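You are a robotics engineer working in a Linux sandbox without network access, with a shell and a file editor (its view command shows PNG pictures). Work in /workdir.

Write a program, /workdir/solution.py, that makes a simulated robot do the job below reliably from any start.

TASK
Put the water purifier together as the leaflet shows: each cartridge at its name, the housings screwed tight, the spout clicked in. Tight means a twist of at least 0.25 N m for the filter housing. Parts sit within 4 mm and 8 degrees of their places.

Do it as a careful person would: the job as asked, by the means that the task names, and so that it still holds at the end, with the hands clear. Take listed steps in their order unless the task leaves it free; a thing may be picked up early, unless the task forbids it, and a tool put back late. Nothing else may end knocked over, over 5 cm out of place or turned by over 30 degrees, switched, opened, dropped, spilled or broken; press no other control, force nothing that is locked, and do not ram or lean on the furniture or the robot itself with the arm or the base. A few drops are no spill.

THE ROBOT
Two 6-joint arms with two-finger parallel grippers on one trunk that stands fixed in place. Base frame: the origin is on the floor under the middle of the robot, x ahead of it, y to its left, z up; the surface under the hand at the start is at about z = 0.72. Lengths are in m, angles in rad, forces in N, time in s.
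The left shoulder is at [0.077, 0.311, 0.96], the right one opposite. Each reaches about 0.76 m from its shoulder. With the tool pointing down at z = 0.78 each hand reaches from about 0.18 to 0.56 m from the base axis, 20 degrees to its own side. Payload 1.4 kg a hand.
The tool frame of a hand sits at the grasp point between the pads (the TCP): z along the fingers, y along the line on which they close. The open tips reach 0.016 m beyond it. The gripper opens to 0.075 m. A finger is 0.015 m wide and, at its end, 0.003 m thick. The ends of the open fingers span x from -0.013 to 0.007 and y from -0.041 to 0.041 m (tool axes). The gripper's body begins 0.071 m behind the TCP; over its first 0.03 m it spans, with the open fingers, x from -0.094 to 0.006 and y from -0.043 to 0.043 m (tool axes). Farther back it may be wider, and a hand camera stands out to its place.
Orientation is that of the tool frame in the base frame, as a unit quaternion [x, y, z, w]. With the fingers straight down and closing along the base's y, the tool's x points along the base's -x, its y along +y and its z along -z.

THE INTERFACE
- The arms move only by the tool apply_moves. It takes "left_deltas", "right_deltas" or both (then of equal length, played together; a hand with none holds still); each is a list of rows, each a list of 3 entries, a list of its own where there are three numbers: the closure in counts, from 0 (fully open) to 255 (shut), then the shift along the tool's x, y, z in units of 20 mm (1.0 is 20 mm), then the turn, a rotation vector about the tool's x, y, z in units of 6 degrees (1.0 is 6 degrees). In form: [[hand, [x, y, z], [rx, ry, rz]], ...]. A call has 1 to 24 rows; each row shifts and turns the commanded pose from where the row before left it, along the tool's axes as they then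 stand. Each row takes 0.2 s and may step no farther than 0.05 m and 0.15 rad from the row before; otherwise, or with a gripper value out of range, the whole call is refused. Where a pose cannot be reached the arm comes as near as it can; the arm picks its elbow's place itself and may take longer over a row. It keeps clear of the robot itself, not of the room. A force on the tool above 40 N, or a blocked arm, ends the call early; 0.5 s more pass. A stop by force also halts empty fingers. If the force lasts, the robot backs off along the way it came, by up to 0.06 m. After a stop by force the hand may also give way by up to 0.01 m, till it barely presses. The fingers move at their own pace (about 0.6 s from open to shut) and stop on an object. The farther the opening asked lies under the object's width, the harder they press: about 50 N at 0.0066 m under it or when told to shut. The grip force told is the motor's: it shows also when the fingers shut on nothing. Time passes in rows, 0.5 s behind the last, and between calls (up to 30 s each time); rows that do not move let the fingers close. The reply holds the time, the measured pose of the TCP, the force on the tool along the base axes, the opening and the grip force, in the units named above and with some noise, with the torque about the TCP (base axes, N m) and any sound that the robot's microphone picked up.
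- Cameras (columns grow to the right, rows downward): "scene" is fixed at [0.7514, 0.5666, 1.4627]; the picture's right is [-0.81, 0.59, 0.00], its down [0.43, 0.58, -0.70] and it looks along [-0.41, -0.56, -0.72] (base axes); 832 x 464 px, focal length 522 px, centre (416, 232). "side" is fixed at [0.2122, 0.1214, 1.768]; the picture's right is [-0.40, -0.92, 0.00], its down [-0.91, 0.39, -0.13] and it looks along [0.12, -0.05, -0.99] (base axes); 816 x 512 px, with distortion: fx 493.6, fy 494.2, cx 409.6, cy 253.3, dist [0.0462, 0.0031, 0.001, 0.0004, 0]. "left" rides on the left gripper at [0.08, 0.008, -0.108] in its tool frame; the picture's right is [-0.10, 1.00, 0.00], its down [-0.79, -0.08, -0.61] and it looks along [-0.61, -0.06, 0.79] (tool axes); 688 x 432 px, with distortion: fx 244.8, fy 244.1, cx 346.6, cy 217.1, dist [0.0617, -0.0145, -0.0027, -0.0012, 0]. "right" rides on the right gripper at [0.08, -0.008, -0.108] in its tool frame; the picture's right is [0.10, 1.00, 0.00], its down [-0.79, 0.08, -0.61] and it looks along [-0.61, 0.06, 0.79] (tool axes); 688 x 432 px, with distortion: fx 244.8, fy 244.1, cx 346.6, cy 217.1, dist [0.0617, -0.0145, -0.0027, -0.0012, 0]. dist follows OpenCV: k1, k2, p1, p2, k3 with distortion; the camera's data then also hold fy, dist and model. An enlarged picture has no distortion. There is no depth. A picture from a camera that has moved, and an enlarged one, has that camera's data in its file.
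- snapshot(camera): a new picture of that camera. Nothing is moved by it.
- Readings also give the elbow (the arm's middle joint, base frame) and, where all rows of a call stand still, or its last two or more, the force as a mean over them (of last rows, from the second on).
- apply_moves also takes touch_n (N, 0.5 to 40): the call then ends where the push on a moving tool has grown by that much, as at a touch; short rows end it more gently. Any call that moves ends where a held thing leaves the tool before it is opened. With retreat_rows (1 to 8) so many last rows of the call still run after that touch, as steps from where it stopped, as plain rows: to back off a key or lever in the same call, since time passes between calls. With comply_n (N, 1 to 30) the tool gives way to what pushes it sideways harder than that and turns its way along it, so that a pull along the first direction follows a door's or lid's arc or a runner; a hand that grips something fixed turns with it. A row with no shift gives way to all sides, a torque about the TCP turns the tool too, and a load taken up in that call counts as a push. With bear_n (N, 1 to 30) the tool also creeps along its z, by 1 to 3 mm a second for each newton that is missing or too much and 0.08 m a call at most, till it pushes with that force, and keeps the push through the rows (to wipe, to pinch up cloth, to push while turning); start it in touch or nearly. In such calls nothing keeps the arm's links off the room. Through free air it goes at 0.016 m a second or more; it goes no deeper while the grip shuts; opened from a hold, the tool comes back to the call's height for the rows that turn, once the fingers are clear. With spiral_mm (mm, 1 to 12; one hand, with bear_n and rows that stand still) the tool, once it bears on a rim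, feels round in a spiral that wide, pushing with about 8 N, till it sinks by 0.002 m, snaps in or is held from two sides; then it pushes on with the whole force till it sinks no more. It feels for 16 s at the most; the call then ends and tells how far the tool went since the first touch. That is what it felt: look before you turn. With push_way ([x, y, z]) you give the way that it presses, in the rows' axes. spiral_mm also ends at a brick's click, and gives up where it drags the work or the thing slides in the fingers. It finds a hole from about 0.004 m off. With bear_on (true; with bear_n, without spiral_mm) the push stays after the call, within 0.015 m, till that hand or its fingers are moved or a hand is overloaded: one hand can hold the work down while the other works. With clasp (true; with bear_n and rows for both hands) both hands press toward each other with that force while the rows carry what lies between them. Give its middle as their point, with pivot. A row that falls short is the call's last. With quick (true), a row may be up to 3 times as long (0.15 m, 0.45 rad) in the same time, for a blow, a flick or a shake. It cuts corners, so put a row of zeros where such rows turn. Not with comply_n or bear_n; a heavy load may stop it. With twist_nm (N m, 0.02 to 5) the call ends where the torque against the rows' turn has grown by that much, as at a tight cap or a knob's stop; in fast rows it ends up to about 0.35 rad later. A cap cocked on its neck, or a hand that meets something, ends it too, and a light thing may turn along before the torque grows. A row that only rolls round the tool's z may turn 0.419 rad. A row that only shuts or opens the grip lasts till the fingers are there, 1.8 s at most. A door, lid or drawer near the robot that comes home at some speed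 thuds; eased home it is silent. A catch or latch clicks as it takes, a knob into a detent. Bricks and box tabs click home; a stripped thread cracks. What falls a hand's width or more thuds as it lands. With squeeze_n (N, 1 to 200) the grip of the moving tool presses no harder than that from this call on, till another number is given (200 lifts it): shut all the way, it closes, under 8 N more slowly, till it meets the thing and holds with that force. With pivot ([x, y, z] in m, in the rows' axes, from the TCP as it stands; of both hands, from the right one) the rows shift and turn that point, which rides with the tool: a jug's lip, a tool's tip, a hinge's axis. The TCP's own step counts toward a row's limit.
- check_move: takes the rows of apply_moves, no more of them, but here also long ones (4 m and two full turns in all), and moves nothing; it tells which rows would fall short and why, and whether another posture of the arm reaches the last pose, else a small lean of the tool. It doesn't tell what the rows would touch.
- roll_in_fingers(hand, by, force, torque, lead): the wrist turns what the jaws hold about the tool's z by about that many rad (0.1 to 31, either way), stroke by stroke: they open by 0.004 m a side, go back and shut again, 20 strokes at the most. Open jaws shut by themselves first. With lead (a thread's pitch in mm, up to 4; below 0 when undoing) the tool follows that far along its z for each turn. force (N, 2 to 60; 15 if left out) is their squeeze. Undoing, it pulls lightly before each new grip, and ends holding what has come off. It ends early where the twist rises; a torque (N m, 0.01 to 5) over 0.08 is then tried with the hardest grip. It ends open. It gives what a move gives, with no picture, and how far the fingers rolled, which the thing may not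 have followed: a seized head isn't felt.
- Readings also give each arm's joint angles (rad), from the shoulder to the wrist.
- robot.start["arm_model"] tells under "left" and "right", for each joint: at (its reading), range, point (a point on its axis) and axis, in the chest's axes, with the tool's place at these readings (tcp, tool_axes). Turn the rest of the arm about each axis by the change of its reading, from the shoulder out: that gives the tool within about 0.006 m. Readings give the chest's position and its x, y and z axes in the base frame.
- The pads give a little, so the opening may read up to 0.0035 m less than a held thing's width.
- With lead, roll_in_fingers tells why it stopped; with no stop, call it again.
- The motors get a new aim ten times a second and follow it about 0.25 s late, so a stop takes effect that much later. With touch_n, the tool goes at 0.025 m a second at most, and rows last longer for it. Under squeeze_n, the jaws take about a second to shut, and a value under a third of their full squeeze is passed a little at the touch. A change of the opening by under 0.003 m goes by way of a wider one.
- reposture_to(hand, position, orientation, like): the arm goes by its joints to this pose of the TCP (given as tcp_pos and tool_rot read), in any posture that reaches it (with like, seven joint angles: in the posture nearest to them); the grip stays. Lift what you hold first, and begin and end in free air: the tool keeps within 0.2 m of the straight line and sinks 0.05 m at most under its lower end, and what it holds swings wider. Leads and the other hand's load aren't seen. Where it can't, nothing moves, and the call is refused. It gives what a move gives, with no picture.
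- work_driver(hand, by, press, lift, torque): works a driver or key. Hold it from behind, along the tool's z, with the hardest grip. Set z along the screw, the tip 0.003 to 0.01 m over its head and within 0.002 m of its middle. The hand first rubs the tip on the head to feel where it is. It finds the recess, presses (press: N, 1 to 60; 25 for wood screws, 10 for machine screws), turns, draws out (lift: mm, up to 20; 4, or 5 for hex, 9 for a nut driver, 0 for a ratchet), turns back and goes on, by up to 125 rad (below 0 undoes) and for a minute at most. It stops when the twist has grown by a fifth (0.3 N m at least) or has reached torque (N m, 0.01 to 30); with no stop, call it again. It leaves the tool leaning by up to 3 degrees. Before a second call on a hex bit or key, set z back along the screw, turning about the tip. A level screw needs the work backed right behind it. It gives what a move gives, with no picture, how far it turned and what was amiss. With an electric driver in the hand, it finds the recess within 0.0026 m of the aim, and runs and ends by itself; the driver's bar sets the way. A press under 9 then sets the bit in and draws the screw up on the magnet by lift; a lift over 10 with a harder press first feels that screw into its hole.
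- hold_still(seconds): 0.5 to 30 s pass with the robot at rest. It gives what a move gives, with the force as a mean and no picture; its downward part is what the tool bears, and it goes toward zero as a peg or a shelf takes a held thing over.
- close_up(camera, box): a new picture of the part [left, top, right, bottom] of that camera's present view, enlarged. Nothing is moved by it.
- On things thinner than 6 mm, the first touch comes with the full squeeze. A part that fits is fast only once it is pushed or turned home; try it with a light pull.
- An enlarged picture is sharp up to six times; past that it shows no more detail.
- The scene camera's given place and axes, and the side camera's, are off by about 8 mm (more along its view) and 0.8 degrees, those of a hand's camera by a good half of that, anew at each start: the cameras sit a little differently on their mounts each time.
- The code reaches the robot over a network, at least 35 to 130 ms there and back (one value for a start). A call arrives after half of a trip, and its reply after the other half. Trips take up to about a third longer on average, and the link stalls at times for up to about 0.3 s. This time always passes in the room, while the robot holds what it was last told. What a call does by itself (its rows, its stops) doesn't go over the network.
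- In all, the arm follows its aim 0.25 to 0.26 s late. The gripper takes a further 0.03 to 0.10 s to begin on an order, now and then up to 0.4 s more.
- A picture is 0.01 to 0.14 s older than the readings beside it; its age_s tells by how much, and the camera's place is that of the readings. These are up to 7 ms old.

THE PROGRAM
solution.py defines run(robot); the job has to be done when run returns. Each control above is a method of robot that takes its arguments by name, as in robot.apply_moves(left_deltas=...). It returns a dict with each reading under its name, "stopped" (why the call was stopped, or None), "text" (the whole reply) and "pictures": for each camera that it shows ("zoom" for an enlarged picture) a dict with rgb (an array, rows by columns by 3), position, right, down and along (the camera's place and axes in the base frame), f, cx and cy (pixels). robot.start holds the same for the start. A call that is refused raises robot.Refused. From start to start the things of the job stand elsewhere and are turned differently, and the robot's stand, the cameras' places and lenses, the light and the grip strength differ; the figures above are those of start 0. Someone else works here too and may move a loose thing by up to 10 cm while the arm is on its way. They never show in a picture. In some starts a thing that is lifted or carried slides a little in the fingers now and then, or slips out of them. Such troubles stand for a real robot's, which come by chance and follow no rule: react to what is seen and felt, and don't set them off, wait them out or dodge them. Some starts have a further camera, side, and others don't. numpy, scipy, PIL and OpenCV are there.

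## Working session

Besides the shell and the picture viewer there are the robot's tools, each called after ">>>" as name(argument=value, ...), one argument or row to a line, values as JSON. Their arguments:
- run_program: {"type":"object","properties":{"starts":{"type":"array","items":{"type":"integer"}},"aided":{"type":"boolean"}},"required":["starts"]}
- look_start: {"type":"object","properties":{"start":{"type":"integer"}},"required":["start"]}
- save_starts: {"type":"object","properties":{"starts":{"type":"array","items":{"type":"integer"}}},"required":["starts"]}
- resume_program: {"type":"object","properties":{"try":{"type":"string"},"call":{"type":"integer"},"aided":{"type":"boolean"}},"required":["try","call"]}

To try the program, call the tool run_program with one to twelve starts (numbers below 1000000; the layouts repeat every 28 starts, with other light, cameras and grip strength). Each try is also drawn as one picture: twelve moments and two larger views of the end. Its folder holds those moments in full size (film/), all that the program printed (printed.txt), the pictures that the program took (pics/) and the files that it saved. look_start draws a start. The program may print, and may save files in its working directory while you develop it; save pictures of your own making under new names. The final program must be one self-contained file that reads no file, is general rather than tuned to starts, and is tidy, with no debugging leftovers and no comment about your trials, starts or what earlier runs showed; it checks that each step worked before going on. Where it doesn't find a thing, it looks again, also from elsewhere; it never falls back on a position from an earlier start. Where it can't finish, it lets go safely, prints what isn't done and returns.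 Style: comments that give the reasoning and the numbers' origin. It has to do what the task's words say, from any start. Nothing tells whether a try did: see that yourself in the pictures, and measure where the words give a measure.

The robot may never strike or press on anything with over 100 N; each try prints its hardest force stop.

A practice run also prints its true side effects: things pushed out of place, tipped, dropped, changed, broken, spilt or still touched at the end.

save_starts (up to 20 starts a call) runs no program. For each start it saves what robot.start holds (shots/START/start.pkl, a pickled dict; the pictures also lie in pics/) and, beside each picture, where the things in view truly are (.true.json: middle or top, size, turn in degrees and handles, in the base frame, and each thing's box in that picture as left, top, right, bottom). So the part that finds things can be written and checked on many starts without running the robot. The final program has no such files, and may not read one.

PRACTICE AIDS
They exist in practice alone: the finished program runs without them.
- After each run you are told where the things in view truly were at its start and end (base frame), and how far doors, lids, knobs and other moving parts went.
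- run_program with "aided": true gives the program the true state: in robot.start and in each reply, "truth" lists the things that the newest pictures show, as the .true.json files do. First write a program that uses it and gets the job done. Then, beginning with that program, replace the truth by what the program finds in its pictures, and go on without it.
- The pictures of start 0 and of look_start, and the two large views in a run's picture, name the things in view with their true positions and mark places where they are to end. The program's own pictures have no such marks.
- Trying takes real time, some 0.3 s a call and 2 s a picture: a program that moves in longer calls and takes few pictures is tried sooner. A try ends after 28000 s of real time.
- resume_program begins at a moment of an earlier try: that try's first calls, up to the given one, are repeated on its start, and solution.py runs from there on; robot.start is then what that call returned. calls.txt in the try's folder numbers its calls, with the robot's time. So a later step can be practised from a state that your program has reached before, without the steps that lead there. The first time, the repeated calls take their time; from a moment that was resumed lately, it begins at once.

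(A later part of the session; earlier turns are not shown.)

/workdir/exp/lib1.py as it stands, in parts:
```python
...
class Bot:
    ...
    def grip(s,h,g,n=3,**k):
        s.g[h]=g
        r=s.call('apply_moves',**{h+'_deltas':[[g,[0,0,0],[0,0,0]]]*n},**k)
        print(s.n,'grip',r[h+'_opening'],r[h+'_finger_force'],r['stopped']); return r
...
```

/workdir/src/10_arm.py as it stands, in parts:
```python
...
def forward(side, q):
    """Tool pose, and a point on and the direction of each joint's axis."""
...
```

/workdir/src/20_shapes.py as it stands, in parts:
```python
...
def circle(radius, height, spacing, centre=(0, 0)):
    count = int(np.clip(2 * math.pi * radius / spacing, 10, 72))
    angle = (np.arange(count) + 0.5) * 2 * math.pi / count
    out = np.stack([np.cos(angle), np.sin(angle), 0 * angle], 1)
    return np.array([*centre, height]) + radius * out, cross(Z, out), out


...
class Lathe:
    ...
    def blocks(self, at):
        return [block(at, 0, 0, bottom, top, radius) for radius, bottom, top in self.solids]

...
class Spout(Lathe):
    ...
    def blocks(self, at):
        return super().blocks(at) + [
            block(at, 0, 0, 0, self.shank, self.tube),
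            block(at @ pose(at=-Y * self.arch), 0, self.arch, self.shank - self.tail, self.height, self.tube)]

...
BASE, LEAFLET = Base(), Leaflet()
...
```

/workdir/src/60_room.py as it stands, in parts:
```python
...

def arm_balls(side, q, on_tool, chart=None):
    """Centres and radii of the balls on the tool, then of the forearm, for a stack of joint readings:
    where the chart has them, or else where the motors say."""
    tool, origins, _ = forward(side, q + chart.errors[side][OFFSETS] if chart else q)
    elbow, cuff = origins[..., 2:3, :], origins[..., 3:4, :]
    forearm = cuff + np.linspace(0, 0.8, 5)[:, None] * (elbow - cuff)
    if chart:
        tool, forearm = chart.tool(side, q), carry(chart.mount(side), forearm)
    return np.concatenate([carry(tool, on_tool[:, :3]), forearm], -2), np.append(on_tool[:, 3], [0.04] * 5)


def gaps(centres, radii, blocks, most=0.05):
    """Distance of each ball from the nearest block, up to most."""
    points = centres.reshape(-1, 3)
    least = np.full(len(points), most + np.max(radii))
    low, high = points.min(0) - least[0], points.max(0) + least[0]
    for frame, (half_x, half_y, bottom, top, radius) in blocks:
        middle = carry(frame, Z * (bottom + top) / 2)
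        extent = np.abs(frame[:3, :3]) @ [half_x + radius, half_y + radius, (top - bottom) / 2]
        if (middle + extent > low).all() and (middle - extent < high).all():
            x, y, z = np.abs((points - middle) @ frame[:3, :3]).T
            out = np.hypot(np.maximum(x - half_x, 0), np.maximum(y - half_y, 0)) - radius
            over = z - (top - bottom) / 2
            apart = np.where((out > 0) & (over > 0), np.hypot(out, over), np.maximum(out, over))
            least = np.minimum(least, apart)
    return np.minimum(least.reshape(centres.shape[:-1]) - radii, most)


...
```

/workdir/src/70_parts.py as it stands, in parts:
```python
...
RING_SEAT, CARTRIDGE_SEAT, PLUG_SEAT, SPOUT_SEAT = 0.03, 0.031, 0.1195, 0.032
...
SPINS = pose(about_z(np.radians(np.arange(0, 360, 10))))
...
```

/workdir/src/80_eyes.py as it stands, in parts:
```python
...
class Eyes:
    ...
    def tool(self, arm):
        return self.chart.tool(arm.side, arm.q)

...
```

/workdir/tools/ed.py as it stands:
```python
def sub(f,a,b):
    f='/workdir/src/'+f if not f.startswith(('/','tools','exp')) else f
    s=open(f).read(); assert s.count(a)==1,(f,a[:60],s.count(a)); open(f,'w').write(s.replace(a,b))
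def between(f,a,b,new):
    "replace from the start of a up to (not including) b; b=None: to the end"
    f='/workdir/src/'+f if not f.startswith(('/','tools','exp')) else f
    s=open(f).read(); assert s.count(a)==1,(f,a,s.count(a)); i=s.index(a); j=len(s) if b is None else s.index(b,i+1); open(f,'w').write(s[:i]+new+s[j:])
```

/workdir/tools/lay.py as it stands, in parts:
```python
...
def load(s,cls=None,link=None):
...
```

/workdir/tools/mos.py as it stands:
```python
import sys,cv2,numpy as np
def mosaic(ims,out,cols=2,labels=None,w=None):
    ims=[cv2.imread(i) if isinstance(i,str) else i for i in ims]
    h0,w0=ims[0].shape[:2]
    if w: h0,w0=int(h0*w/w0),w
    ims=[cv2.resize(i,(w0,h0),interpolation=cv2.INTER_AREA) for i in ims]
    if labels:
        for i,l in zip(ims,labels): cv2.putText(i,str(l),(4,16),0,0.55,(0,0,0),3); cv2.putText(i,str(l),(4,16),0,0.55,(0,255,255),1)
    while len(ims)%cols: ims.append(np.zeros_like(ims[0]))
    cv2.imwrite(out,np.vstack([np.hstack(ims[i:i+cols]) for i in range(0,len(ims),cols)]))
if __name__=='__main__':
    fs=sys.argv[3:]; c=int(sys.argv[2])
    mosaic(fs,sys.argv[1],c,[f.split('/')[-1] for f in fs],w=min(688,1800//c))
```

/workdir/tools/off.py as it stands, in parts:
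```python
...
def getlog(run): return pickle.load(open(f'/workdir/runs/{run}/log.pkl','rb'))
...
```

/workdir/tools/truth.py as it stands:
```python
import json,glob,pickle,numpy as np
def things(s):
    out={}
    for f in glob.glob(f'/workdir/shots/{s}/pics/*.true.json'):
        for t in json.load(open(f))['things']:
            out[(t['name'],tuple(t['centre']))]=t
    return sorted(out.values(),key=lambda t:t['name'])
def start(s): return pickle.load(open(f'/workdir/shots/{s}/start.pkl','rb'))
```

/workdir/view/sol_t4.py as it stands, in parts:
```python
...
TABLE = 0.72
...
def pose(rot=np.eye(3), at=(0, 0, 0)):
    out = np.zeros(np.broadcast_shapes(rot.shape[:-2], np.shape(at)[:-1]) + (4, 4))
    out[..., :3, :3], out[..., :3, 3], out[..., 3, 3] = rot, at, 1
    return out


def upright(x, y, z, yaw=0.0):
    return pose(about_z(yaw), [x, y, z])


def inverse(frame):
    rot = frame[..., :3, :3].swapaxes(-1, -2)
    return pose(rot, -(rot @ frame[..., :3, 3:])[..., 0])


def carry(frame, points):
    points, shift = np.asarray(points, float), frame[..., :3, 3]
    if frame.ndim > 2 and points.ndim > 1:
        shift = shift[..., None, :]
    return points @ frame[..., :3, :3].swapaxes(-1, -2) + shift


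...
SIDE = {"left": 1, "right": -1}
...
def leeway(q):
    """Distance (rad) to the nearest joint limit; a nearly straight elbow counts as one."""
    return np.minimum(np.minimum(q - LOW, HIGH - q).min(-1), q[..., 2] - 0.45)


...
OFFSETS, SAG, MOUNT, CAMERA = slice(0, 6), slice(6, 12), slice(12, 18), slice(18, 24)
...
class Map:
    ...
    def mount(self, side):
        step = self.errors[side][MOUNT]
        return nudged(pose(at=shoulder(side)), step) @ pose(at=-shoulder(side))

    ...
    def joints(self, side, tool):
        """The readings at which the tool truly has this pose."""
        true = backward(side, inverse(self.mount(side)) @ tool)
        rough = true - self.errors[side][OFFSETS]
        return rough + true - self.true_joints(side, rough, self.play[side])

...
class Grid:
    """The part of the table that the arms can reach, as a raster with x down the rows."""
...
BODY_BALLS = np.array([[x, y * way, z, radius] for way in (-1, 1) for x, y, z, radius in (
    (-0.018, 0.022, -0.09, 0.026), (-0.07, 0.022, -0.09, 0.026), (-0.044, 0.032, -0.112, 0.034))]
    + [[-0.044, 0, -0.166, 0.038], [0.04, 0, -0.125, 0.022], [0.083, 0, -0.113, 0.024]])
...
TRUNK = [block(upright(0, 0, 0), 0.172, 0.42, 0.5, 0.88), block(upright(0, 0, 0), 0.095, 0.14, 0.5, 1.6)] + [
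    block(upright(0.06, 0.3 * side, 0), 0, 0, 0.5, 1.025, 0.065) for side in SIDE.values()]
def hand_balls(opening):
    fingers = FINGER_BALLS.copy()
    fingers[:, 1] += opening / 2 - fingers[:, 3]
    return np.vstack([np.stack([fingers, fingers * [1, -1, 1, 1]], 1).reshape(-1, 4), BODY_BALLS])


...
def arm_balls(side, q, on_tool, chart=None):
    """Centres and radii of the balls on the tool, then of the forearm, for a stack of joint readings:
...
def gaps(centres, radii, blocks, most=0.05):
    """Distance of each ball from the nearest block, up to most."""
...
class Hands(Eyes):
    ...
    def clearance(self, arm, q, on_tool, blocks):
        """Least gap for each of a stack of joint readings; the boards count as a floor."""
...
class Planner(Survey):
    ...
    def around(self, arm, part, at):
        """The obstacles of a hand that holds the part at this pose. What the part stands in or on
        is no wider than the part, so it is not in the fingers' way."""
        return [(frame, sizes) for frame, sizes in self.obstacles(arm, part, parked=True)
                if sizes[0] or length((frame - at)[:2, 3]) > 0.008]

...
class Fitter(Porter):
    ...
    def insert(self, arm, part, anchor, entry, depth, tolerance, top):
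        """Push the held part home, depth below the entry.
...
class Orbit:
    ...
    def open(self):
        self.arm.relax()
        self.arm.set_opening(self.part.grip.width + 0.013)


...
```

```bash
cd /workdir; python3 - <<'E'
import pickle,numpy as np,re
L=pickle.load(open('runs/031_start41/log.pkl','rb'))
for l in L:
    t=(l or {}).get('res',{}).get('text','')
    if 'out of reach' in t:
        h='right' if 'right_deltas' in l['args'] else 'left'
        print(l['n'],l['res'][h+'_joint angles'],l['res'][h+'_tcp_pos'],[x for x in t.split('\n') if 'out of reach' in x])
for n in (304,305,308,319,322,326,329,333):
    l=L[n]; print(n,l['res']['right_joint angles'],l['res']['right_elbow'],l['res']['right_tool_rot'])
E
ls runs/031_start41/fit_03[0-4]*; ls runs/031_start41/film | head -30; python3 tools/mos.py view/a.png 2 runs/031_start41/fit_0307.jpg runs/031_start41/fit_0321.jpg runs/031_start41/fit_0331.jpg $(ls runs/031_start41/film/* | sed -n 6p); cat tools/lay.py
```

```text
262 [1.012, 0.791, 0.0, 1.691, 0.532, 0.866, -1.463] [0.225, 0.1038, 0.7615] ["right hand out of reach, approached as far as the arm can: row 4 (row 4: the arm would meet the robot's body; short by 0.004 m and 0.0 rad)"]
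339 [0.855, 0.838, 0.0, 1.461, 1.358, 1.063, 0.648] [0.1831, 0.0001, 0.8562] ["left hand out of reach, approached as far as the arm can: row 14 (row 14: the arm would meet the robot's body; short by 0.022 m and 0.0 rad)"]
363 [0.88, 0.428, 0.0, 1.817, 1.124, 0.737, -1.904] [0.1928, 0.0099, 0.8796] ["right hand out of reach, approached as far as the arm can: row 20 (row 20: the arm would meet the robot's body; short by 0.031 m and 0.0 rad)"]
388 [0.641, 0.325, 0.0, 2.222, 0.609, 0.82, 1.503] [0.2022, -0.0122, 0.8753] ["right hand out of reach, approached as far as the arm can: row 16 (row 16: the arm would meet the robot's body; short by 0.012 m and 0.0 rad)"]
444 [0.646, 0.171, 0.0, 2.416, 0.375, 0.819, 1.77] [0.1986, -0.0135, 0.8819] ["right hand out of reach, approached as far as the arm can: row 21 (row 21: the arm would meet the robot's body; short by 0.016 m and 0.0 rad)"]
304 [0.773, 0.846, 0.0, 1.709, 0.904, 0.881, 0.951] [0.2168, -0.1485, 1.1355] [0.136, 0.921, 0.104, -0.351]
305 [0.775, 0.853, 0.0, 1.703, 0.888, 0.881, 0.951] [0.2181, -0.1457, 1.1339] [0.133, 0.922, 0.109, -0.347]
308 [0.778, 0.871, 0.0, 1.695, 0.831, 0.89, 0.946] [0.2174, -0.1447, 1.1313] [0.121, 0.928, 0.125, -0.33]
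319 [0.656, 0.686, 0.0, 2.028, 0.407, 0.822, 1.232] [0.2064, -0.1867, 1.161] [0.26, 0.894, 0.223, -0.29]
322 [0.672, 0.728, 0.0, 2.042, 0.22, 0.796, 1.318] [0.2129, -0.1791, 1.1573] [0.265, 0.885, 0.264, -0.277]
326 [0.679, 0.731, 0.0, 2.046, 0.147, 0.798, 1.354] [0.2123, -0.1792, 1.1571] [0.265, 0.882, 0.283, -0.266]
329 [1.086, 1.122, 0.0, 1.079, 1.426, 1.449, 0.168] [0.182, -0.0709, 1.0749] [-0.417, 0.875, -0.093, -0.229]
333 [1.059, 1.187, 0.0, 1.114, 1.333, 1.403, 0.248] [0.1897, -0.0711, 1.0594] [-0.362, 0.896, -0.083, -0.242]
runs/031_start41/fit_0303.jpg
runs/031_start41/fit_0307.jpg
runs/031_start41/fit_0321.jpg
runs/031_start41/fit_0331.jpg
00_0s.png
01_52s.png
02_105s.png
03_133s.png
04_169s.png
05_213s.png
06_282s.png
07_349s.png
08_430s.png
09_545s.png
10_692s.png
11_842s.png
exec(open('/workdir/tools/off.py').read())
import time
def load(s,cls=None,link=None):
    "a job that has surveyed cached layout s; what the replay got wrong is taken from the truth"
    c=pickle.load(open(f'/workdir/view/lay_{s}.pkl','rb')); st=dict(pickle.load(open('/workdir/shots/0/start.pkl','rb')))
    J=(cls or Planner)(link or Link(types.SimpleNamespace(start=st,log=[]))); T=things(s%28)
    J.base.mark=resting(BASE,c['base'],.001); J.fixtures=c['fixtures']; J.bare=c['bare']; J.chart.errors=c['errors']
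    b=[t for t in T if 'base' in t['name']][0]; G=c['base']@inverse(upright(*b['centre'][:2],TABLE,np.radians(b['yaw'])))
    used=[]
    for rnd in (0,1):
      for p,at in zip(J.parts,c['parts']):
        if p.mark: continue
        own=[t for t in T if p.name in t['name'] and 'board' not in t['name'] and t not in used]
        if rnd==0:
            if at is None or p is J.spout: continue
            m=carry(inverse(G)@at,p.shape.middle); t=min(own,key=lambda t:length(m-t['centre']))
            if length(m-t['centre'])<.015 and abs(np.degrees(np.arccos(min(1,at[2,2])))-t['tilt'])<10: p.mark=resting(p.shape,at,.002); used.append(t)
        else:
            t=own[0]; used.append(t); yaw=np.radians(t['yaw']); cc=np.array(t['centre'])
            if p is J.spout: at=shifted(STORED_SPOUT.stance(0,yaw,0),(cc+about_z(yaw)@Y*.0235)*[1,1,0])
            elif t['tilt']<10: at=upright(cc[0],cc[1],t['foot_top_z'][0])
            else: at=shifted(p.shape.stance(np.radians(p.tilts[1]),yaw,TABLE),cc*[1,1,0])
            p.mark=resting(p.shape,G@at,.002)
    return J
LAYS=[0,1,30,3,4,5,6,35,8,9,38,11,40]
```

View /workdir/view/a.png

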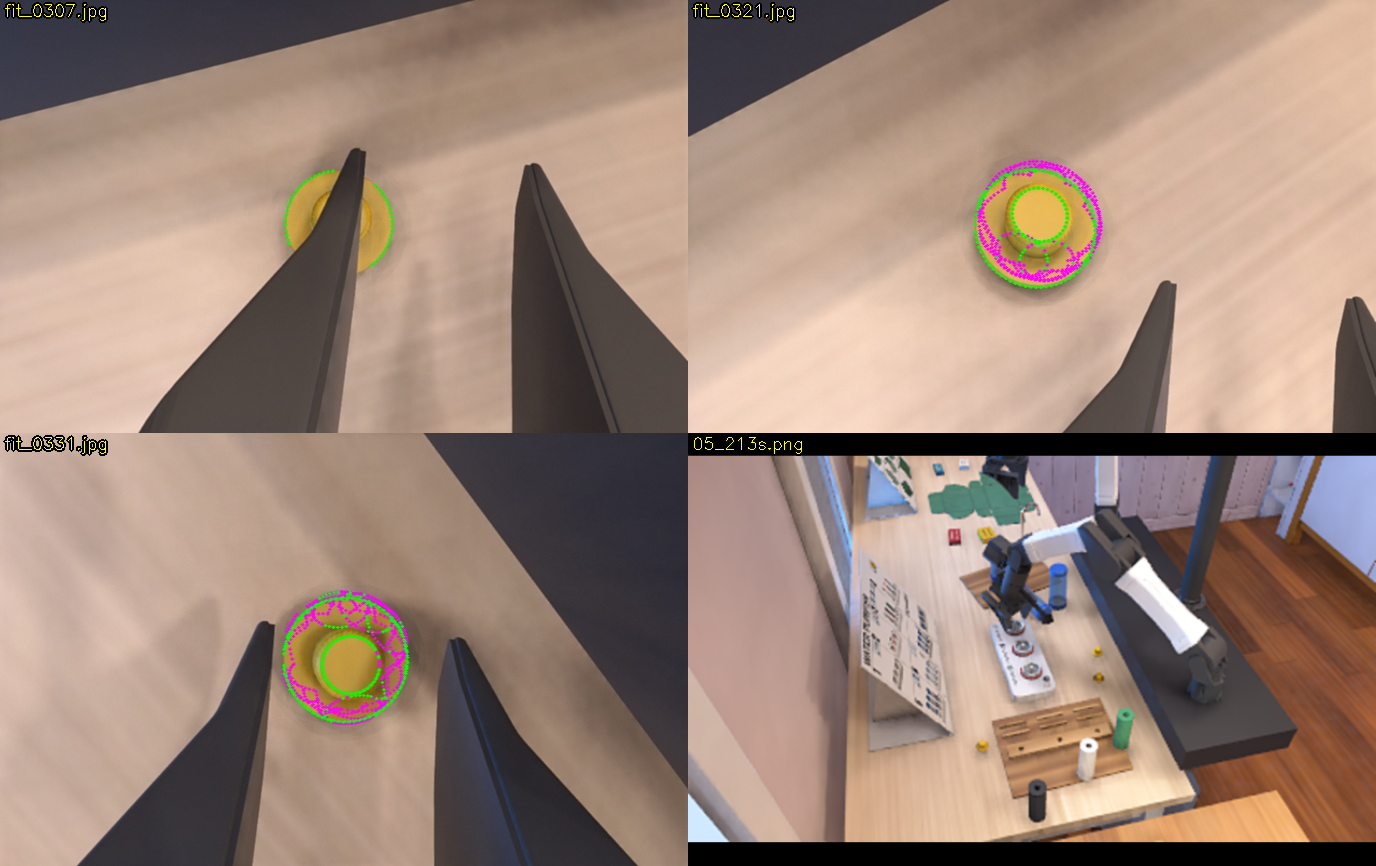

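```bash
cd /workdir; export OMP_NUM_THREADS=1; sed -n 1,94p src/10_arm.py; cat > /tmp/t5.py <<'E'
import sys; sys.path.insert(0,'/workdir/tools')
from off import *
L=getlog('031_start41')
T={}
for l in L[200:330]:
    t=(l or {}).get('res',{}).get('truth') or []
    if isinstance(t,dict): t=[x for v in t.values() for x in v]
    for x in t: T[(x['name'],round(x['centre'][0]*50),round(x['centre'][1]*50))]=(l['n'],np.array(x['centre']))
for k,(n,c) in T.items():
    if n>290 and c[2]>0.76 and c[0]<0.5 and abs(c[1])<.3: print(k[0],n,c*1e3)
for n in (304,308,312,319,322,325,329,333):
    q=np.delete(L[n]['res']['right_joint angles'],2); tool,o,ax=forward(-1,q)
    print(n,'tcp',tool[:3,3]*1e3,'origins',(o[3:]*1e3).round().tolist(), 'in tool',(carry(inverse(tool),o[3:])*1e3).round().tolist(),L[n]['res']['right_wrist_force'])
E
python3 /tmp/t5.py
```

```text
# ---------------------------------------------------------------- the arms
# Link lengths and joint ranges are those of robot.start["arm_model"]. The joints are: swing,
# shoulder, elbow, wrist pitch, wrist yaw, roll (the third of the seven readings is a dummy).

SIDE = {"left": 1, "right": -1}
LOW = np.array([-2.583, -1.536, 0.035, -1.536, 0.035, -2.059])
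HIGH = np.array([3.019, 2.059, 3.054, 1.536, 3.107, 2.059])
UPPER_ARM, FOREARM, WRIST_LINK = 0.264, np.array([0.245, 0, 0.06]), 0.074
WRIST_TO_TCP = np.array([0.044, 0, 0.1663])
TOOL_AT_REST = about_y(math.pi / 2)
# A joint acts as a spring (N m/rad, from its lag under a known load) with dry friction: it comes
# to rest about this far (rad) behind its aim, and farther for each N m that it bears.
STIFFNESS = np.array([80.0, 80, 80, 10, 10, 10])
FRICTION_LAG = np.array([0.006, 0.0075, 0.0065, 0.017, 0.016, 0.014])
LOAD_LAG = np.array([0, 0.0023, 0.0023, 0.008, 0, 0])
FULL_OPENING = 0.075


def shoulder(side):
    return np.array([0.06, 0.3 * side, 0.96])


def forward(side, q):
    """Tool pose, and a point on and the direction of each joint's axis."""
    q = np.moveaxis(q, -1, 0)
    swung, pitch = about_z(-side * q[0]), q[1] + q[2] - math.pi / 2
    top = shoulder(side) + 0.02 * swung[..., 0]
    elbow = top + (swung @ about_y(q[1]))[..., 2] * UPPER_ARM
    cuff = elbow + swung @ about_y(pitch) @ FOREARM
    bent = swung @ about_y(pitch + q[3])
    wrist = cuff + WRIST_LINK * bent[..., 0]
    turned = bent @ about_z(side * (q[4] - math.pi / 2))
    rot = turned @ about_x(-side * q[5]) @ TOOL_AT_REST
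    across = swung[..., 1]
    return (pose(rot, wrist + rot @ WRIST_TO_TCP),
            np.stack([top - 0.02 * swung[..., 0], top, elbow, cuff, wrist, wrist], -2),
            np.stack([-side * swung[..., 2], across, across, across, side * bent[..., 2], -side * turned[..., 0]], -2))


def backward(side, tool):
    """Joint angles for a tool pose with the elbow up; a pose too far away gives a straight elbow."""
    x, y, z = np.moveaxis(carry(tool, -WRIST_TO_TCP) - shoulder(side), -1, 0)
    swung = np.arctan2(y, x)
    local = about_z(-swung) @ tool[..., :3, :3] @ TOOL_AT_REST.T
    yaw = np.arcsin(np.clip(local[..., 1, 0], -1, 1))
    pitch, roll = np.arctan2(-local[..., 2, 0], local[..., 0, 0]), np.arctan2(-local[..., 1, 2], local[..., 1, 1])
    out, up = np.hypot(x, y) - 0.02 - WRIST_LINK * np.cos(pitch), z + WRIST_LINK * np.sin(pitch)
    fore = length(FOREARM)
    bend = np.arccos(np.clip((out * out + up * up - UPPER_ARM ** 2 - fore ** 2) / (2 * UPPER_ARM * fore), -1, 1))
    lift = np.arctan2(out, up) - np.arctan2(fore * np.sin(bend), UPPER_ARM + fore * np.cos(bend))
    elbow = bend + math.atan2(FOREARM[2], FOREARM[0])
    return np.stack([-side * swung, lift, elbow, pitch - lift - elbow + math.pi / 2,
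                     math.pi / 2 + side * yaw, -side * roll], -1)


def jacobian(side, q, point=None):
    """Turn (rows 0 to 2) and shift (rows 3 to 5) of a point on the tool for each joint."""
    tool, origins, axes = forward(side, q)
    point = tool[:3, 3] if point is None else point
    return np.vstack([axes.T, cross(axes, point - origins).T])


def gravity_torque(side, q):
    """From rough link masses (kg); what is fitted to it makes up for their error."""
    tool, origins, axes = forward(side, q)
    centres = np.concatenate([(origins[..., 1:5, :] + origins[..., 2:6, :]) / 2, carry(tool, [[-0.04, 0, -0.11]])], -2)
    masses = np.array([1.2, 1.0, 0.45, 0.4, 0.6]) * (np.arange(1, 6) >= np.arange(6)[:, None])
    levers = masses @ centres - masses.sum(1)[:, None] * origins
    return (cross(levers, -9.81 * Z) * axes).sum(-1)


def leeway(q):
    """Distance (rad) to the nearest joint limit; a nearly straight elbow counts as one."""
    return np.minimum(np.minimum(q - LOW, HIGH - q).min(-1), q[..., 2] - 0.45)


class Arm:
    """Moves one arm by joint angles, leading each joint by its friction lag."""

    def __init__(self, link, name):
        self.link, self.name, self.side = link, name, SIDE[name]
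        self.closure = 0
        self.aim = self.q
        self.lag_up, self.lag_down = FRICTION_LAG.copy(), -FRICTION_LAG
        self.pulse_boost = np.zeros((2, 6))
        link.arms.append(self)

    def reading(self, what):
        return self.link.readings[self.name + "_" + what]

    @property
    def opening(self):
        return self.reading("opening")

sediment cartridge 329 [ 390. -115.  800.]
carbon cartridge 329 [386. -31. 800.]
mineral cartridge 329 [383.  52. 800.]
filter housing 329 [ 238. -227.  786.]
end plug 329 [386. -31. 852.]
end plug 329 [383.  52. 852.]
end plug 294 [380.  50. 869.]
end plug 321 [397. -30. 854.]
carbon cartridge 321 [391. -30. 802.]
end plug 328 [391. -19. 854.]
carbon cartridge 328 [388. -26. 802.]
304 tcp [197.96  21.02 801.65] origins [[349.0, -18.0, 964.0], [332.0, -35.0, 894.0], [332.0, -35.0, 894.0]] in tool [[-6.0, 27.0, -223.0], [-44.0, 0.0, -166.0], [-44.0, 0.0, -166.0]] [-4.1, -1.7, 4.7]
308 tcp [205.75  29.49 788.77] origins [[349.0, -15.0, 957.0], [336.0, -28.0, 886.0], [336.0, -28.0, 886.0]] in tool [[-6.0, 27.0, -224.0], [-44.0, 0.0, -166.0], [-44.0, 0.0, -166.0]] [-5.0, -0.5, 8.9]
312 tcp [208.03  30.61 782.58] origins [[351.0, -15.0, 951.0], [338.0, -28.0, 879.0], [338.0, -28.0, 879.0]] in tool [[-6.0, 27.0, -224.0], [-44.0, -0.0, -166.0], [-44.0, -0.0, -166.0]] [-4.1, -0.8, 10.7]
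319 tcp [235.7   16.46 798.39] origins [[332.0, -91.0, 966.0], [333.0, -90.0, 892.0], [333.0, -90.0, 892.0]] in tool [[4.0, 17.0, -221.0], [-44.0, 0.0, -166.0], [-44.0, 0.0, -166.0]] [-7.4, -0.2, 8.3]
322 tcp [245.86  35.42 787.76] origins [[326.0, -88.0, 951.0], [335.0, -81.0, 877.0], [335.0, -81.0, 877.0]] in tool [[6.0, 13.0, -219.0], [-44.0, 0.0, -166.0], [-44.0, 0.0, -166.0]] [-1.2, -1.5, 8.8]
325 tcp [246.51  42.43 783.77] origins [[323.0, -85.0, 945.0], [334.0, -77.0, 872.0], [334.0, -77.0, 872.0]] in tool [[7.0, 11.0, -219.0], [-44.0, -0.0, -166.0], [-44.0, -0.0, -166.0]] [-1.4, -3.1, 10.3]
329 tcp [194.88  15.11 788.22] origins [[289.0, 135.0, 979.0], [273.0, 104.0, 913.0], [273.0, 104.0, 913.0]] in tool [[-42.0, 9.0, -240.0], [-44.0, -0.0, -166.0], [-44.0, -0.0, -166.0]] [0.1, 0.1, 0.7]
333 tcp [192.09  13.61 752.2 ] origins [[299.0, 125.0, 940.0], [282.0, 94.0, 875.0], [282.0, 94.0, 875.0]] in tool [[-41.0, 12.0, -239.0], [-44.0, 0.0, -166.0], [-44.0, 0.0, -166.0]] [-2.0, -2.3, 2.4]
```

```bash
cd /workdir; export OMP_NUM_THREADS=1; cat > /tmp/t6.py <<'E'
import sys; sys.path.insert(0,'/workdir/tools')
from off import *
ims=[]
for s in sorted(os.listdir('shots'),key=int)[:14]:
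    st=pickle.load(open(f'shots/{s}/start.pkl','rb')); c=st['pictures']['scene']
    cam=pose(np.array([c['right'],c['down'],c['along']]).T,c['position'])
    for h in ('left','right'):
        q=np.delete(st[h+'_joint angles'],2); tool,o,ax=forward(SIDE[h],q)
        px=lambda p:(lambda l:np.array([c['cx'],c['cy']])+c['f']*l[...,:2]/l[...,2:])(carry(inverse(cam),p))
        u=px(o[4]); d=carry(inverse(cam),o[4])[2]; k=c['f']/d*.13
        if not(k<u[0]<c['rgb'].shape[1]-k and k*.6<u[1]<c['rgb'].shape[0]-k): continue
        sc=450/2/k; M=np.array([[sc,0,225-sc*u[0]],[0,sc,225-sc*u[1]]])
        im=cv2.warpAffine(np.uint8(255*(c['rgb'][...,::-1]/255)**.55),M,(450,450),flags=cv2.INTER_CUBIC)
        ce,r=arm_balls(SIDE[h],q,BODY_BALLS)
        for p,rr in list(zip(ce,r))[4:]:
            w=M@[*px(p),1]; cv2.circle(im,tuple(w.astype(int).tolist()),int(rr*c['f']/carry(inverse(cam),p)[2]*sc),(0,255,0),1)
        p=o[4]+0.04*ax[4]*SIDE[h]; w=M@[*px(p),1]; cv2.circle(im,tuple(w.astype(int).tolist()),int(.031*c['f']/d*sc),(0,0,255),1)
        ims.append((d,im))
ims.sort(key=lambda a:a[0]); print([round(a[0],2) for a in ims]); ims=[a[1] for a in ims]
ims=ims[:3]+ims[-3:]
cv2.imwrite('view/a.png',np.vstack([np.hstack(ims[:3]),np.hstack(ims[3:6])]))
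E
python3 /tmp/t6.py
```

```text
[np.float64(0.63), np.float64(0.67), np.float64(0.69), np.float64(0.9), np.float64(0.95), np.float64(0.96), np.float64(1.03), np.float64(1.13), np.float64(1.24), np.float64(1.31), np.float64(1.49), np.float64(1.72)]
```

View /workdir/view/a.png

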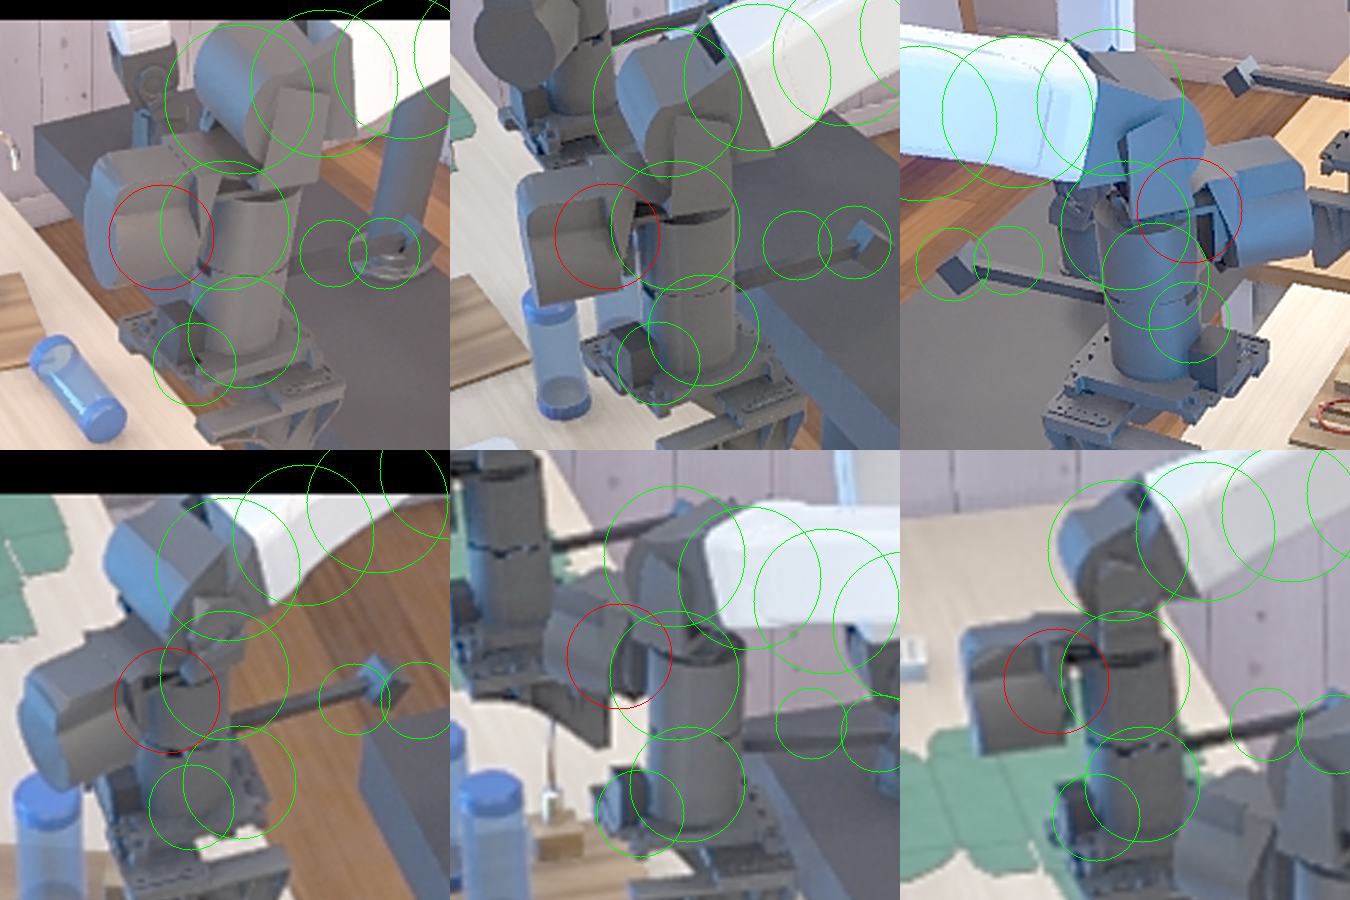

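```bash
cd /workdir; export OMP_NUM_THREADS=1; python3 - <<'E'
import sys; sys.path.insert(0,'tools')
from ed import *
between('60_room.py','def arm_balls','def gaps','''def arm_balls(side, q, on_tool, chart=None):
    """Centres and radii of the balls on the tool, then of the forearm and the wrist's yaw motor, for a
    stack of joint readings: where the chart has them, or else where the motors say."""
    tool, origins, axes = forward(side, q + chart.errors[side][OFFSETS] if chart else q)
    elbow, cuff, wrist = origins[..., 2:3, :], origins[..., 3:4, :], origins[..., 4:5, :]
    links = np.concatenate([cuff + np.linspace(0, 0.8, 5)[:, None] * (elbow - cuff),
                            wrist + 0.06 * side * axes[..., 4:5, :] + 0.06 * (cuff - wrist)], -2)
    if chart:
        tool, links = chart.tool(side, q), carry(chart.mount(side), links)
    return np.concatenate([carry(tool, on_tool[:, :3]), links], -2), np.append(on_tool[:, 3], [0.04] * 6)


''')
s=open('/tmp/t6.py').read()
s=s.replace("        p=o[4]+0.04*ax[4]","        #p=o[4]+0.04*ax[4]").replace("[4:]:","[0:]:")
open('/tmp/t6.py','w').write(s)
E
python3 /tmp/t6.py
```

```text
[np.float64(0.63), np.float64(0.67), np.float64(0.69), np.float64(0.9), np.float64(0.95), np.float64(0.96), np.float64(1.03), np.float64(1.13), np.float64(1.24), np.float64(1.31), np.float64(1.49), np.float64(1.72)]
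```

View /workdir/view/a.png

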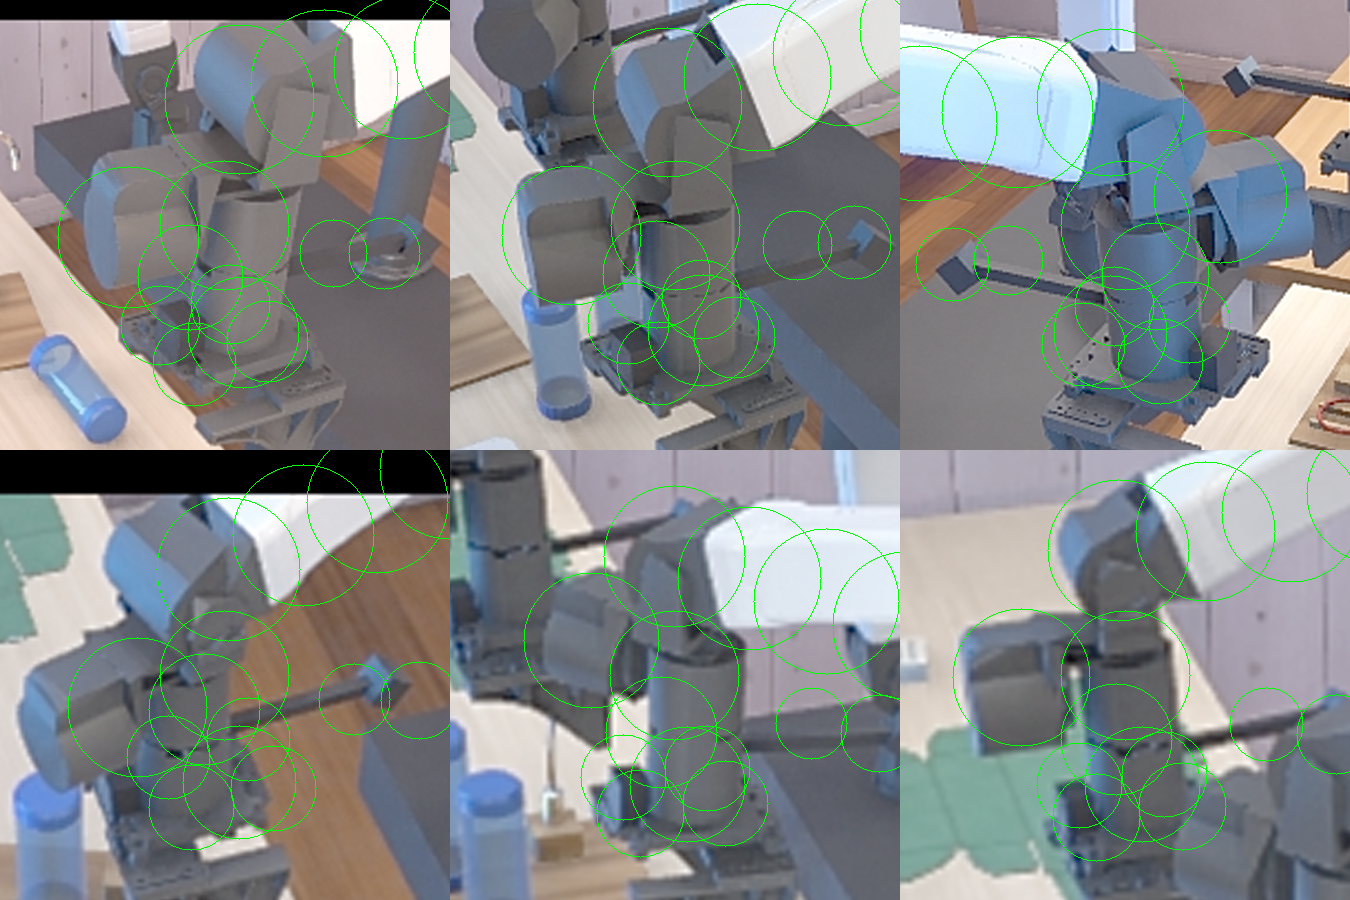

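```bash
cd /workdir; python3 - <<'E'
import sys; sys.path.insert(0,'tools')
from ed import *
sub('60_room.py','wrist + 0.06 * side * axes[..., 4:5, :] + 0.06 * (cuff - wrist)], -2)','wrist + 0.063 * side * axes[..., 4:5, :]], -2)')
E
grep -l "lay_" tools/*; cat tools/truth.py; cat $(grep -l "lay_" tools/* | grep -v "lay.py\|mock" | head -1); ls shots; cat exp/full.py
```

```text
tools/lay.py
import json,glob,pickle,numpy as np
def things(s):
    out={}
    for f in glob.glob(f'/workdir/shots/{s}/pics/*.true.json'):
        for t in json.load(open(f))['things']:
            out[(t['name'],tuple(t['centre']))]=t
    return sorted(out.values(),key=lambda t:t['name'])
def start(s): return pickle.load(open(f'/workdir/shots/{s}/start.pkl','rb'))
0
1
10
11
12
13
2
28
29
3
30
31
32
33
34
35
36
37
38
39
4
40
41
5
6
7
8
9
class Cap(BaseException): pass
def guarded(robot,body,wall=3600,troubles=6):
    import traceback
    robot=Rec(robot); J=Job(Link(robot)); P=Job.attempt; C=Link.call
    def persist(s,step,*a):
        try: return P(s,step,*a)
        finally: robot.save()
    def call(s,name,**k):
        if _tm.time()-robot.t0>wall or sum(' TROUBLE ' in t for t in _NOTES)>troubles: raise Cap()
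        return C(s,name,**k)
    Job.attempt=persist; Link.call=call
    try: body(J)
    except Cap: note('CAP'); print('CAP')
    except Exception: note('CRASH',traceback.format_exc()); print(traceback.format_exc())
    finally: robot.save(); print('time',J.link.readings['time_s'],'calls',len(robot.log),_NOTES[-1],'cpu',round(_tm.process_time()))
def run(robot): guarded(robot,Job.work,4200,7)
```

```bash
cd /workdir; export OMP_NUM_THREADS=1; python3 - <<'E'
import sys; sys.path.insert(0,'tools')
from truth import *
for t in things(13): print({k:v for k,v in t.items() if k not in('box','handles')})
c=pickle.load(open('view/lay_40.pkl','rb')); print({k:(type(v),getattr(v,'shape',None)) for k,v in c.items()}); print(c['errors'],c['fixtures'])
E
grep -n "class Grid" -A16 src/50_find.py; grep -n "def bare_table" -A22 src/50_find.py; grep leaflet runs/031_start41/notes.txt | head -2
```

```text
{'name': 'carbon cartridge', 'centre': [0.455, 0.418, 0.77], 'size': [0.035, 0.035, 0.1], 'yaw': 53.0, 'tilt': 0, 'foot_top_z': [0.72, 0.82]}
{'name': 'cartridge board', 'centre': [0.366, 0.264, 0.731], 'size': [0.21, 0.27, 0.022], 'yaw': -88.0, 'tilt': 0, 'foot_top_z': [0.72, 0.742]}
{'name': 'end plug', 'centre': [0.538, 0.235, 0.733], 'size': [0.028, 0.028, 0.027], 'yaw': 153.0, 'tilt': 0, 'foot_top_z': [0.72, 0.747]}
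{'name': 'end plug', 'centre': [0.192, 0.008, 0.733], 'size': [0.028, 0.028, 0.027], 'yaw': 159.0, 'tilt': 0, 'foot_top_z': [0.72, 0.747]}
{'name': 'end plug', 'centre': [0.219, 0.098, 0.733], 'size': [0.028, 0.028, 0.027], 'yaw': -70.0, 'tilt': 0, 'foot_top_z': [0.72, 0.747]}
{'name': 'filter housing', 'centre': [0.238, -0.227, 0.786], 'size': [0.054, 0.054, 0.132], 'yaw': -12.0, 'tilt': 0, 'foot_top_z': [0.72, 0.852]}
{'name': 'filter housing', 'centre': [0.382, -0.39, 0.794], 'size': [0.054, 0.054, 0.132], 'yaw': 157.0, 'tilt': 0, 'foot_top_z': [0.728, 0.86]}
{'name': 'filter housing', 'centre': [0.316, -0.222, 0.746], 'size': [0.054, 0.054, 0.132], 'yaw': 22.0, 'tilt': 91, 'foot_top_z': [0.709, 0.784]}
{'name': 'housing board', 'centre': [0.35, -0.377, 0.736], 'size': [0.18, 0.27, 0.032], 'yaw': -74.0, 'tilt': 0, 'foot_top_z': [0.72, 0.752]}
{'name': 'mineral cartridge', 'centre': [0.232, 0.296, 0.778], 'size': [0.035, 0.035, 0.1], 'yaw': -118.0, 'tilt': 0, 'foot_top_z': [0.728, 0.828]}
{'name': 'purifier base', 'centre': [0.394, -0.016, 0.745], 'size': [0.28, 0.11, 0.05], 'yaw': 93.0, 'tilt': 0, 'foot_top_z': [0.72, 0.77]}
{'name': 'purifier spout', 'centre': [0.27, -0.452, 0.834], 'size': [0.018, 0.069, 0.201], 'yaw': -74.0, 'tilt': 1, 'foot_top_z': [0.733, 0.936]}
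{'name': 'seal ring', 'centre': [0.279, 0.197, 0.738], 'size': [0.055, 0.055, 0.005], 'yaw': -88.0, 'tilt': 0, 'foot_top_z': [0.736, 0.741]}
{'name': 'seal ring', 'centre': [0.369, 0.2, 0.738], 'size': [0.055, 0.055, 0.005], 'yaw': -88.0, 'tilt': 0, 'foot_top_z': [0.736, 0.741]}
{'name': 'seal ring', 'centre': [0.458, 0.204, 0.738], 'size': [0.055, 0.055, 0.005], 'yaw': -88.0, 'tilt': 0, 'foot_top_z': [0.736, 0.741]}
{'name': 'sediment cartridge', 'centre': [0.333, 0.354, 0.778], 'size': [0.035, 0.035, 0.1], 'yaw': 8.0, 'tilt': 0, 'foot_top_z': [0.728, 0.828]}
{'base': (<class 'numpy.ndarray'>, (4, 4)), 'parts': (<class 'list'>, None), 'fixtures': (<class 'list'>, None), 'bare': (<class 'numpy.ndarray'>, (165, 360)), 'errors': (<class 'dict'>, None)}
{1: array([ 1.70394461e-02,  9.81359299e-03, -2.32712820e-02,  2.27230513e-02,
       -1.12863263e-02,  5.67719722e-03,  0.00000000e+00,  2.55441734e-04,
        1.10607608e-04,  1.15114076e-02, -4.92391488e-03,  6.43058508e-12,
        1.36694529e-03, -8.94895513e-03, -1.06379105e-03, -2.88807536e-03,
        9.48171204e-03, -2.92529366e-03, -3.47814068e-03,  2.39399741e-04,
       -1.38359092e-03,  6.89166073e-04, -7.81331475e-04,  7.29651875e-03]), -1: array([-1.70109813e-02, -5.90390297e-03, -7.06194035e-03,  5.90213832e-02,
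       -2.55636926e-03,  2.01539255e-02,  0.00000000e+00,  2.78195037e-03,
        5.39638535e-04, -9.00177831e-03,  1.22955098e-03, -4.02636084e-13,
        4.66720713e-03,  2.10402473e-03, -1.06516344e-03, -3.19265694e-03,
        5.86979716e-03,  5.29577386e-03, -1.28103934e-03, -4.04947381e-03,
       -2.56932463e-03,  3.77468881e-03, -3.60832378e-04, -3.99309433e-03])} [(array([[ 6.12323400e-17,  8.92472277e-01,  4.51102244e-01,
         7.15698891e-01],
       [-1.00000000e+00,  5.46481659e-17,  2.76220460e-17,
        -1.52000000e-01],
       [ 0.00000000e+00, -4.51102244e-01,  8.92472277e-01,
         7.01955910e-01],
       [ 0.00000000e+00,  0.00000000e+00,  0.00000000e+00,
         1.00000000e+00]]), (0.21, 0.04, -0.02, 0.302, 0.004))]
7:class Grid:
8-    """The part of the table that the arms can reach, as a raster with x down the rows."""
9-
10-    def __init__(self, pitch):
11-        self.pitch = pitch
12-        self.x, self.y = np.meshgrid(np.arange(0.16, 0.82, pitch), np.arange(-0.72, 0.72, pitch), indexing="ij")
13-
14-    def warp(self, view, camera, image, height):
15-        """The picture as it would lie on a level plane, and where that plane is in view."""
16-        points = carry(inverse(camera), np.stack([self.x, self.y, np.full_like(self.x, height)], -1))
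17-        pixels = view.pixels(points)
18-        return sample(image, pixels), view.shows(pixels) & (points[..., 2] > 0.05)
19-
20-    def box(self, half_length, half_width, yaw, reach):
21-        ticks = np.arange(-math.ceil(reach / self.pitch), math.ceil(reach / self.pitch) + 1) * self.pitch
22-        x, y = np.meshgrid(ticks, ticks, indexing="ij")
23-        along, across = x * math.cos(yaw) + y * math.sin(yaw), y * math.cos(yaw) - x * math.sin(yaw)
174:    def bare_table(self):
175-        """For each place on the grid, the distance to the nearest thing that is not bare table top."""
176-        bare = (self.level("wood", TABLE) > 0.4) & (self.level("ink", TABLE) < 0.3)
177-        bare = cv2.medianBlur(np.pad(bare, 1).astype(np.uint8), 3)
178-        return cv2.distanceTransform(bare, cv2.DIST_L2, 5)[1:-1, 1:-1] * self.grid.pitch
18 leaflet 0.77 [ 0.576 -0.016  0.72 ] -1.518
20 leaflet 0.7744 [ 0.572 -0.02   0.72 ] -1.518
```

```bash
cd /workdir; export OMP_NUM_THREADS=1; cat > /tmp/t7.py <<'E'
exec(open('/workdir/tools/lay.py').read())
T=things(13); c=pickle.load(open('view/lay_40.pkl','rb')); g=Grid(0.004); bare=(abs(g.y)<.5)&(g.x<.57)&(g.x>.165)
for t in T:
    l=carry(inverse(upright(*t['centre'][:2],0,np.radians(t['yaw']))),np.stack([g.x,g.y,0*g.x],-1)); s=t['size']
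    if t['tilt']>45: s=[s[2],s[2]]
    if 'board' in t['name'] : pass
    bare&=~((abs(l[...,0])<s[0]/2+.005)&(abs(l[...,1])<s[1]/2+.005))
c['bare']=cv2.distanceTransform(np.pad(bare,1).astype(np.uint8),cv2.DIST_L2,5)[1:-1,1:-1]*.004
b=[t for t in T if 'base' in t['name']][0]; c['base']=upright(*b['centre'][:2],TABLE,np.radians(b['yaw']))
c['parts']=[None]*13; c['fixtures']=LEAFLET.blocks(upright(.585,-.016,TABLE,-1.518))
for k in c['errors']: c['errors'][k]=c['errors'][k]*0.5
pickle.dump(c,open('view/lay_13.pkl','wb'))
E
python3 /tmp/t7.py; sed -i 's/LAYS=\[0,1,30,3,4,5,6,35,8,9,38,11,40\]/LAYS=[0,1,30,3,4,5,6,35,8,9,38,11,40,13]/' tools/lay.py; python3 tools/mock.py 13 -v | grep "PLAN\|TROUBLE\|cpu\|ORBIT" | cut -c1-120
```

```text
PLAN seal ring 0.5025 left 20 True [ 0.387 -0.03   0.766] 0 1 0
PLAN seal ring 0.5159 left 20 True [0.382 0.053 0.766] 0 1 0
PLAN seal ring 0.6743 left 20 True [ 0.391 -0.114  0.766] 0 1 0
PLAN carbon cartridge 0.2366 left 20 True [ 0.387 -0.03   0.751] 0 1 0
PLAN mineral cartridge 0.6596 left 10 True [0.382 0.053 0.751] 0 1 0
PLAN sediment cartridge 0.4473 left 20 True [ 0.391 -0.114  0.751] 0 1 0
PLAN end plug 0.3412 left 20 True [ 0.387 -0.03   0.839] 0 1 0
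PLAN end plug 1.399 right 40 True [0.382 0.053 0.839] 0 1 0
PLAN end plug 3.035 left -30 False [0.276 0.112 0.72 ] -93 1 0.004
PLAN end plug 0.4581 right 20 True [ 0.391 -0.114  0.839] 0 1 0
PLAN housing 0.2587 right 20 True [ 0.387 -0.03   0.76 ] 0 1 0
ORBIT right 0 0 [420. 190. 220.] 0.7889
PLAN housing 0.7261 right 20 True [0.382 0.053 0.76 ] 0 1 0
ORBIT left 0 0 [340. 120. 150.] 0.8906
PLAN housing 3.001 right 60 False [ 0.52  -0.276  0.72 ] -93 1 0
PLAN housing 0.2993 right 20 True [ 0.391 -0.114  0.76 ] 0 1 0
ORBIT right 0 0 [410. 180. 320.] 0.8456
PLAN spout 2.81 right 25 False [0.356 0.104 0.752] -110 1 0
PLAN spout 0.519 left 10 True [0.356 0.104 0.752] 0 1 0
13 cpu 44 time 1093 rows 3769 calls 410 pics 104
```

```bash
cd /workdir; export OMP_NUM_THREADS=1; cat > /tmp/t8.py <<'E'
exec(open('/workdir/tools/lay.py').read())
J=load(13); p=min(J.plugs,key=lambda p:p.mark.pose[0,3]); at=p.mark.pose
for full in (0,1):
  if full:
    for k in range(3):
        for parts,h in ((J.rings,RING_SEAT),(J.cartridges,CARTRIDGE_SEAT)): parts[k].mark=None; parts[k].seat=upright(*BASE.necks[k],h)
    for k,o in enumerate(o for o in J.plugs if o is not p): o.mark=None; o.seat=upright(*BASE.necks[k+1],PLUG_SEAT)
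  R=[]
  for arm in J.arms:
    tools=at@SPINS@p.grip.holds[:,None]; q=J.chart.joints(arm.side,tools); hb=hand_balls(p.grip.width+.008)
    gt=gaps(*arm_balls(arm.side,q,hb),TRUNK); gb=gaps(*arm_balls(arm.side,q,hb,J.chart),J.around(arm,p,at)); lw=leeway(q)
    cl=J.clearance(arm,q,hb,J.around(arm,p,at))
    for h,s in zip(*np.nonzero(lw>0.1)): R.append((min(gt[h,s].min(),gb[h,s].min()+.005),arm.name,round(math.degrees(p.grip.leans[h])),s*10,round(gt[h,s].min()*1e3),gt[h,s].argmin(),round(gb[h,s].min()*1e3),gb[h,s].argmin(),round(cl[h,s]*1e3),round(lw[h,s],2)))
  R.sort(key=lambda r:-r[0])
  for r in R[:14]: print(full,*r[1:])
E
python3 /tmp/t8.py
```

```text
0 right -45 330 11 1 11 20 -4 0.81
0 right -45 340 13 1 6 20 -4 0.67
0 right 60 140 10 14 14 24 -32 0.26
0 right -45 320 10 1 20 20 -4 0.76
0 left -45 30 10 0 7 17 -4 0.82
0 left 60 220 11 15 4 24 -32 0.23
0 right -45 0 16 0 4 20 -4 0.32
0 right -45 310 9 1 33 20 -4 0.53
0 left -45 20 11 0 4 17 -4 0.65
0 left -45 40 9 0 7 14 -4 0.77
0 right -45 10 14 0 3 30 -4 0.17
0 right -45 350 15 1 3 20 -4 0.49
0 left -45 10 13 0 3 30 -4 0.46
0 right -45 300 8 1 42 22 -4 0.28
1 right -45 300 8 1 19 30 -4 0.28
1 left -45 60 8 0 23 30 -4 0.3
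1 right -45 310 9 1 2 30 -4 0.53
1 right -60 300 7 1 3 30 -33 0.33
1 left -60 60 7 0 1 30 -33 0.36
1 left 60 230 4 15 11 30 -32 0.49
1 right 60 130 4 14 19 30 -32 0.5
1 right 50 150 2 14 2 24 -6 0.16
1 left -45 50 8 0 -4 30 -4 0.55
1 left 50 210 2 15 -5 24 -6 0.15
1 right 60 140 10 14 -6 30 -32 0.26
1 left -30 300 -1 24 22 30 -1 0.18
1 left 60 240 -2 15 42 30 -32 0.53
1 left 50 220 -2 15 7 24 -6 0.4
```

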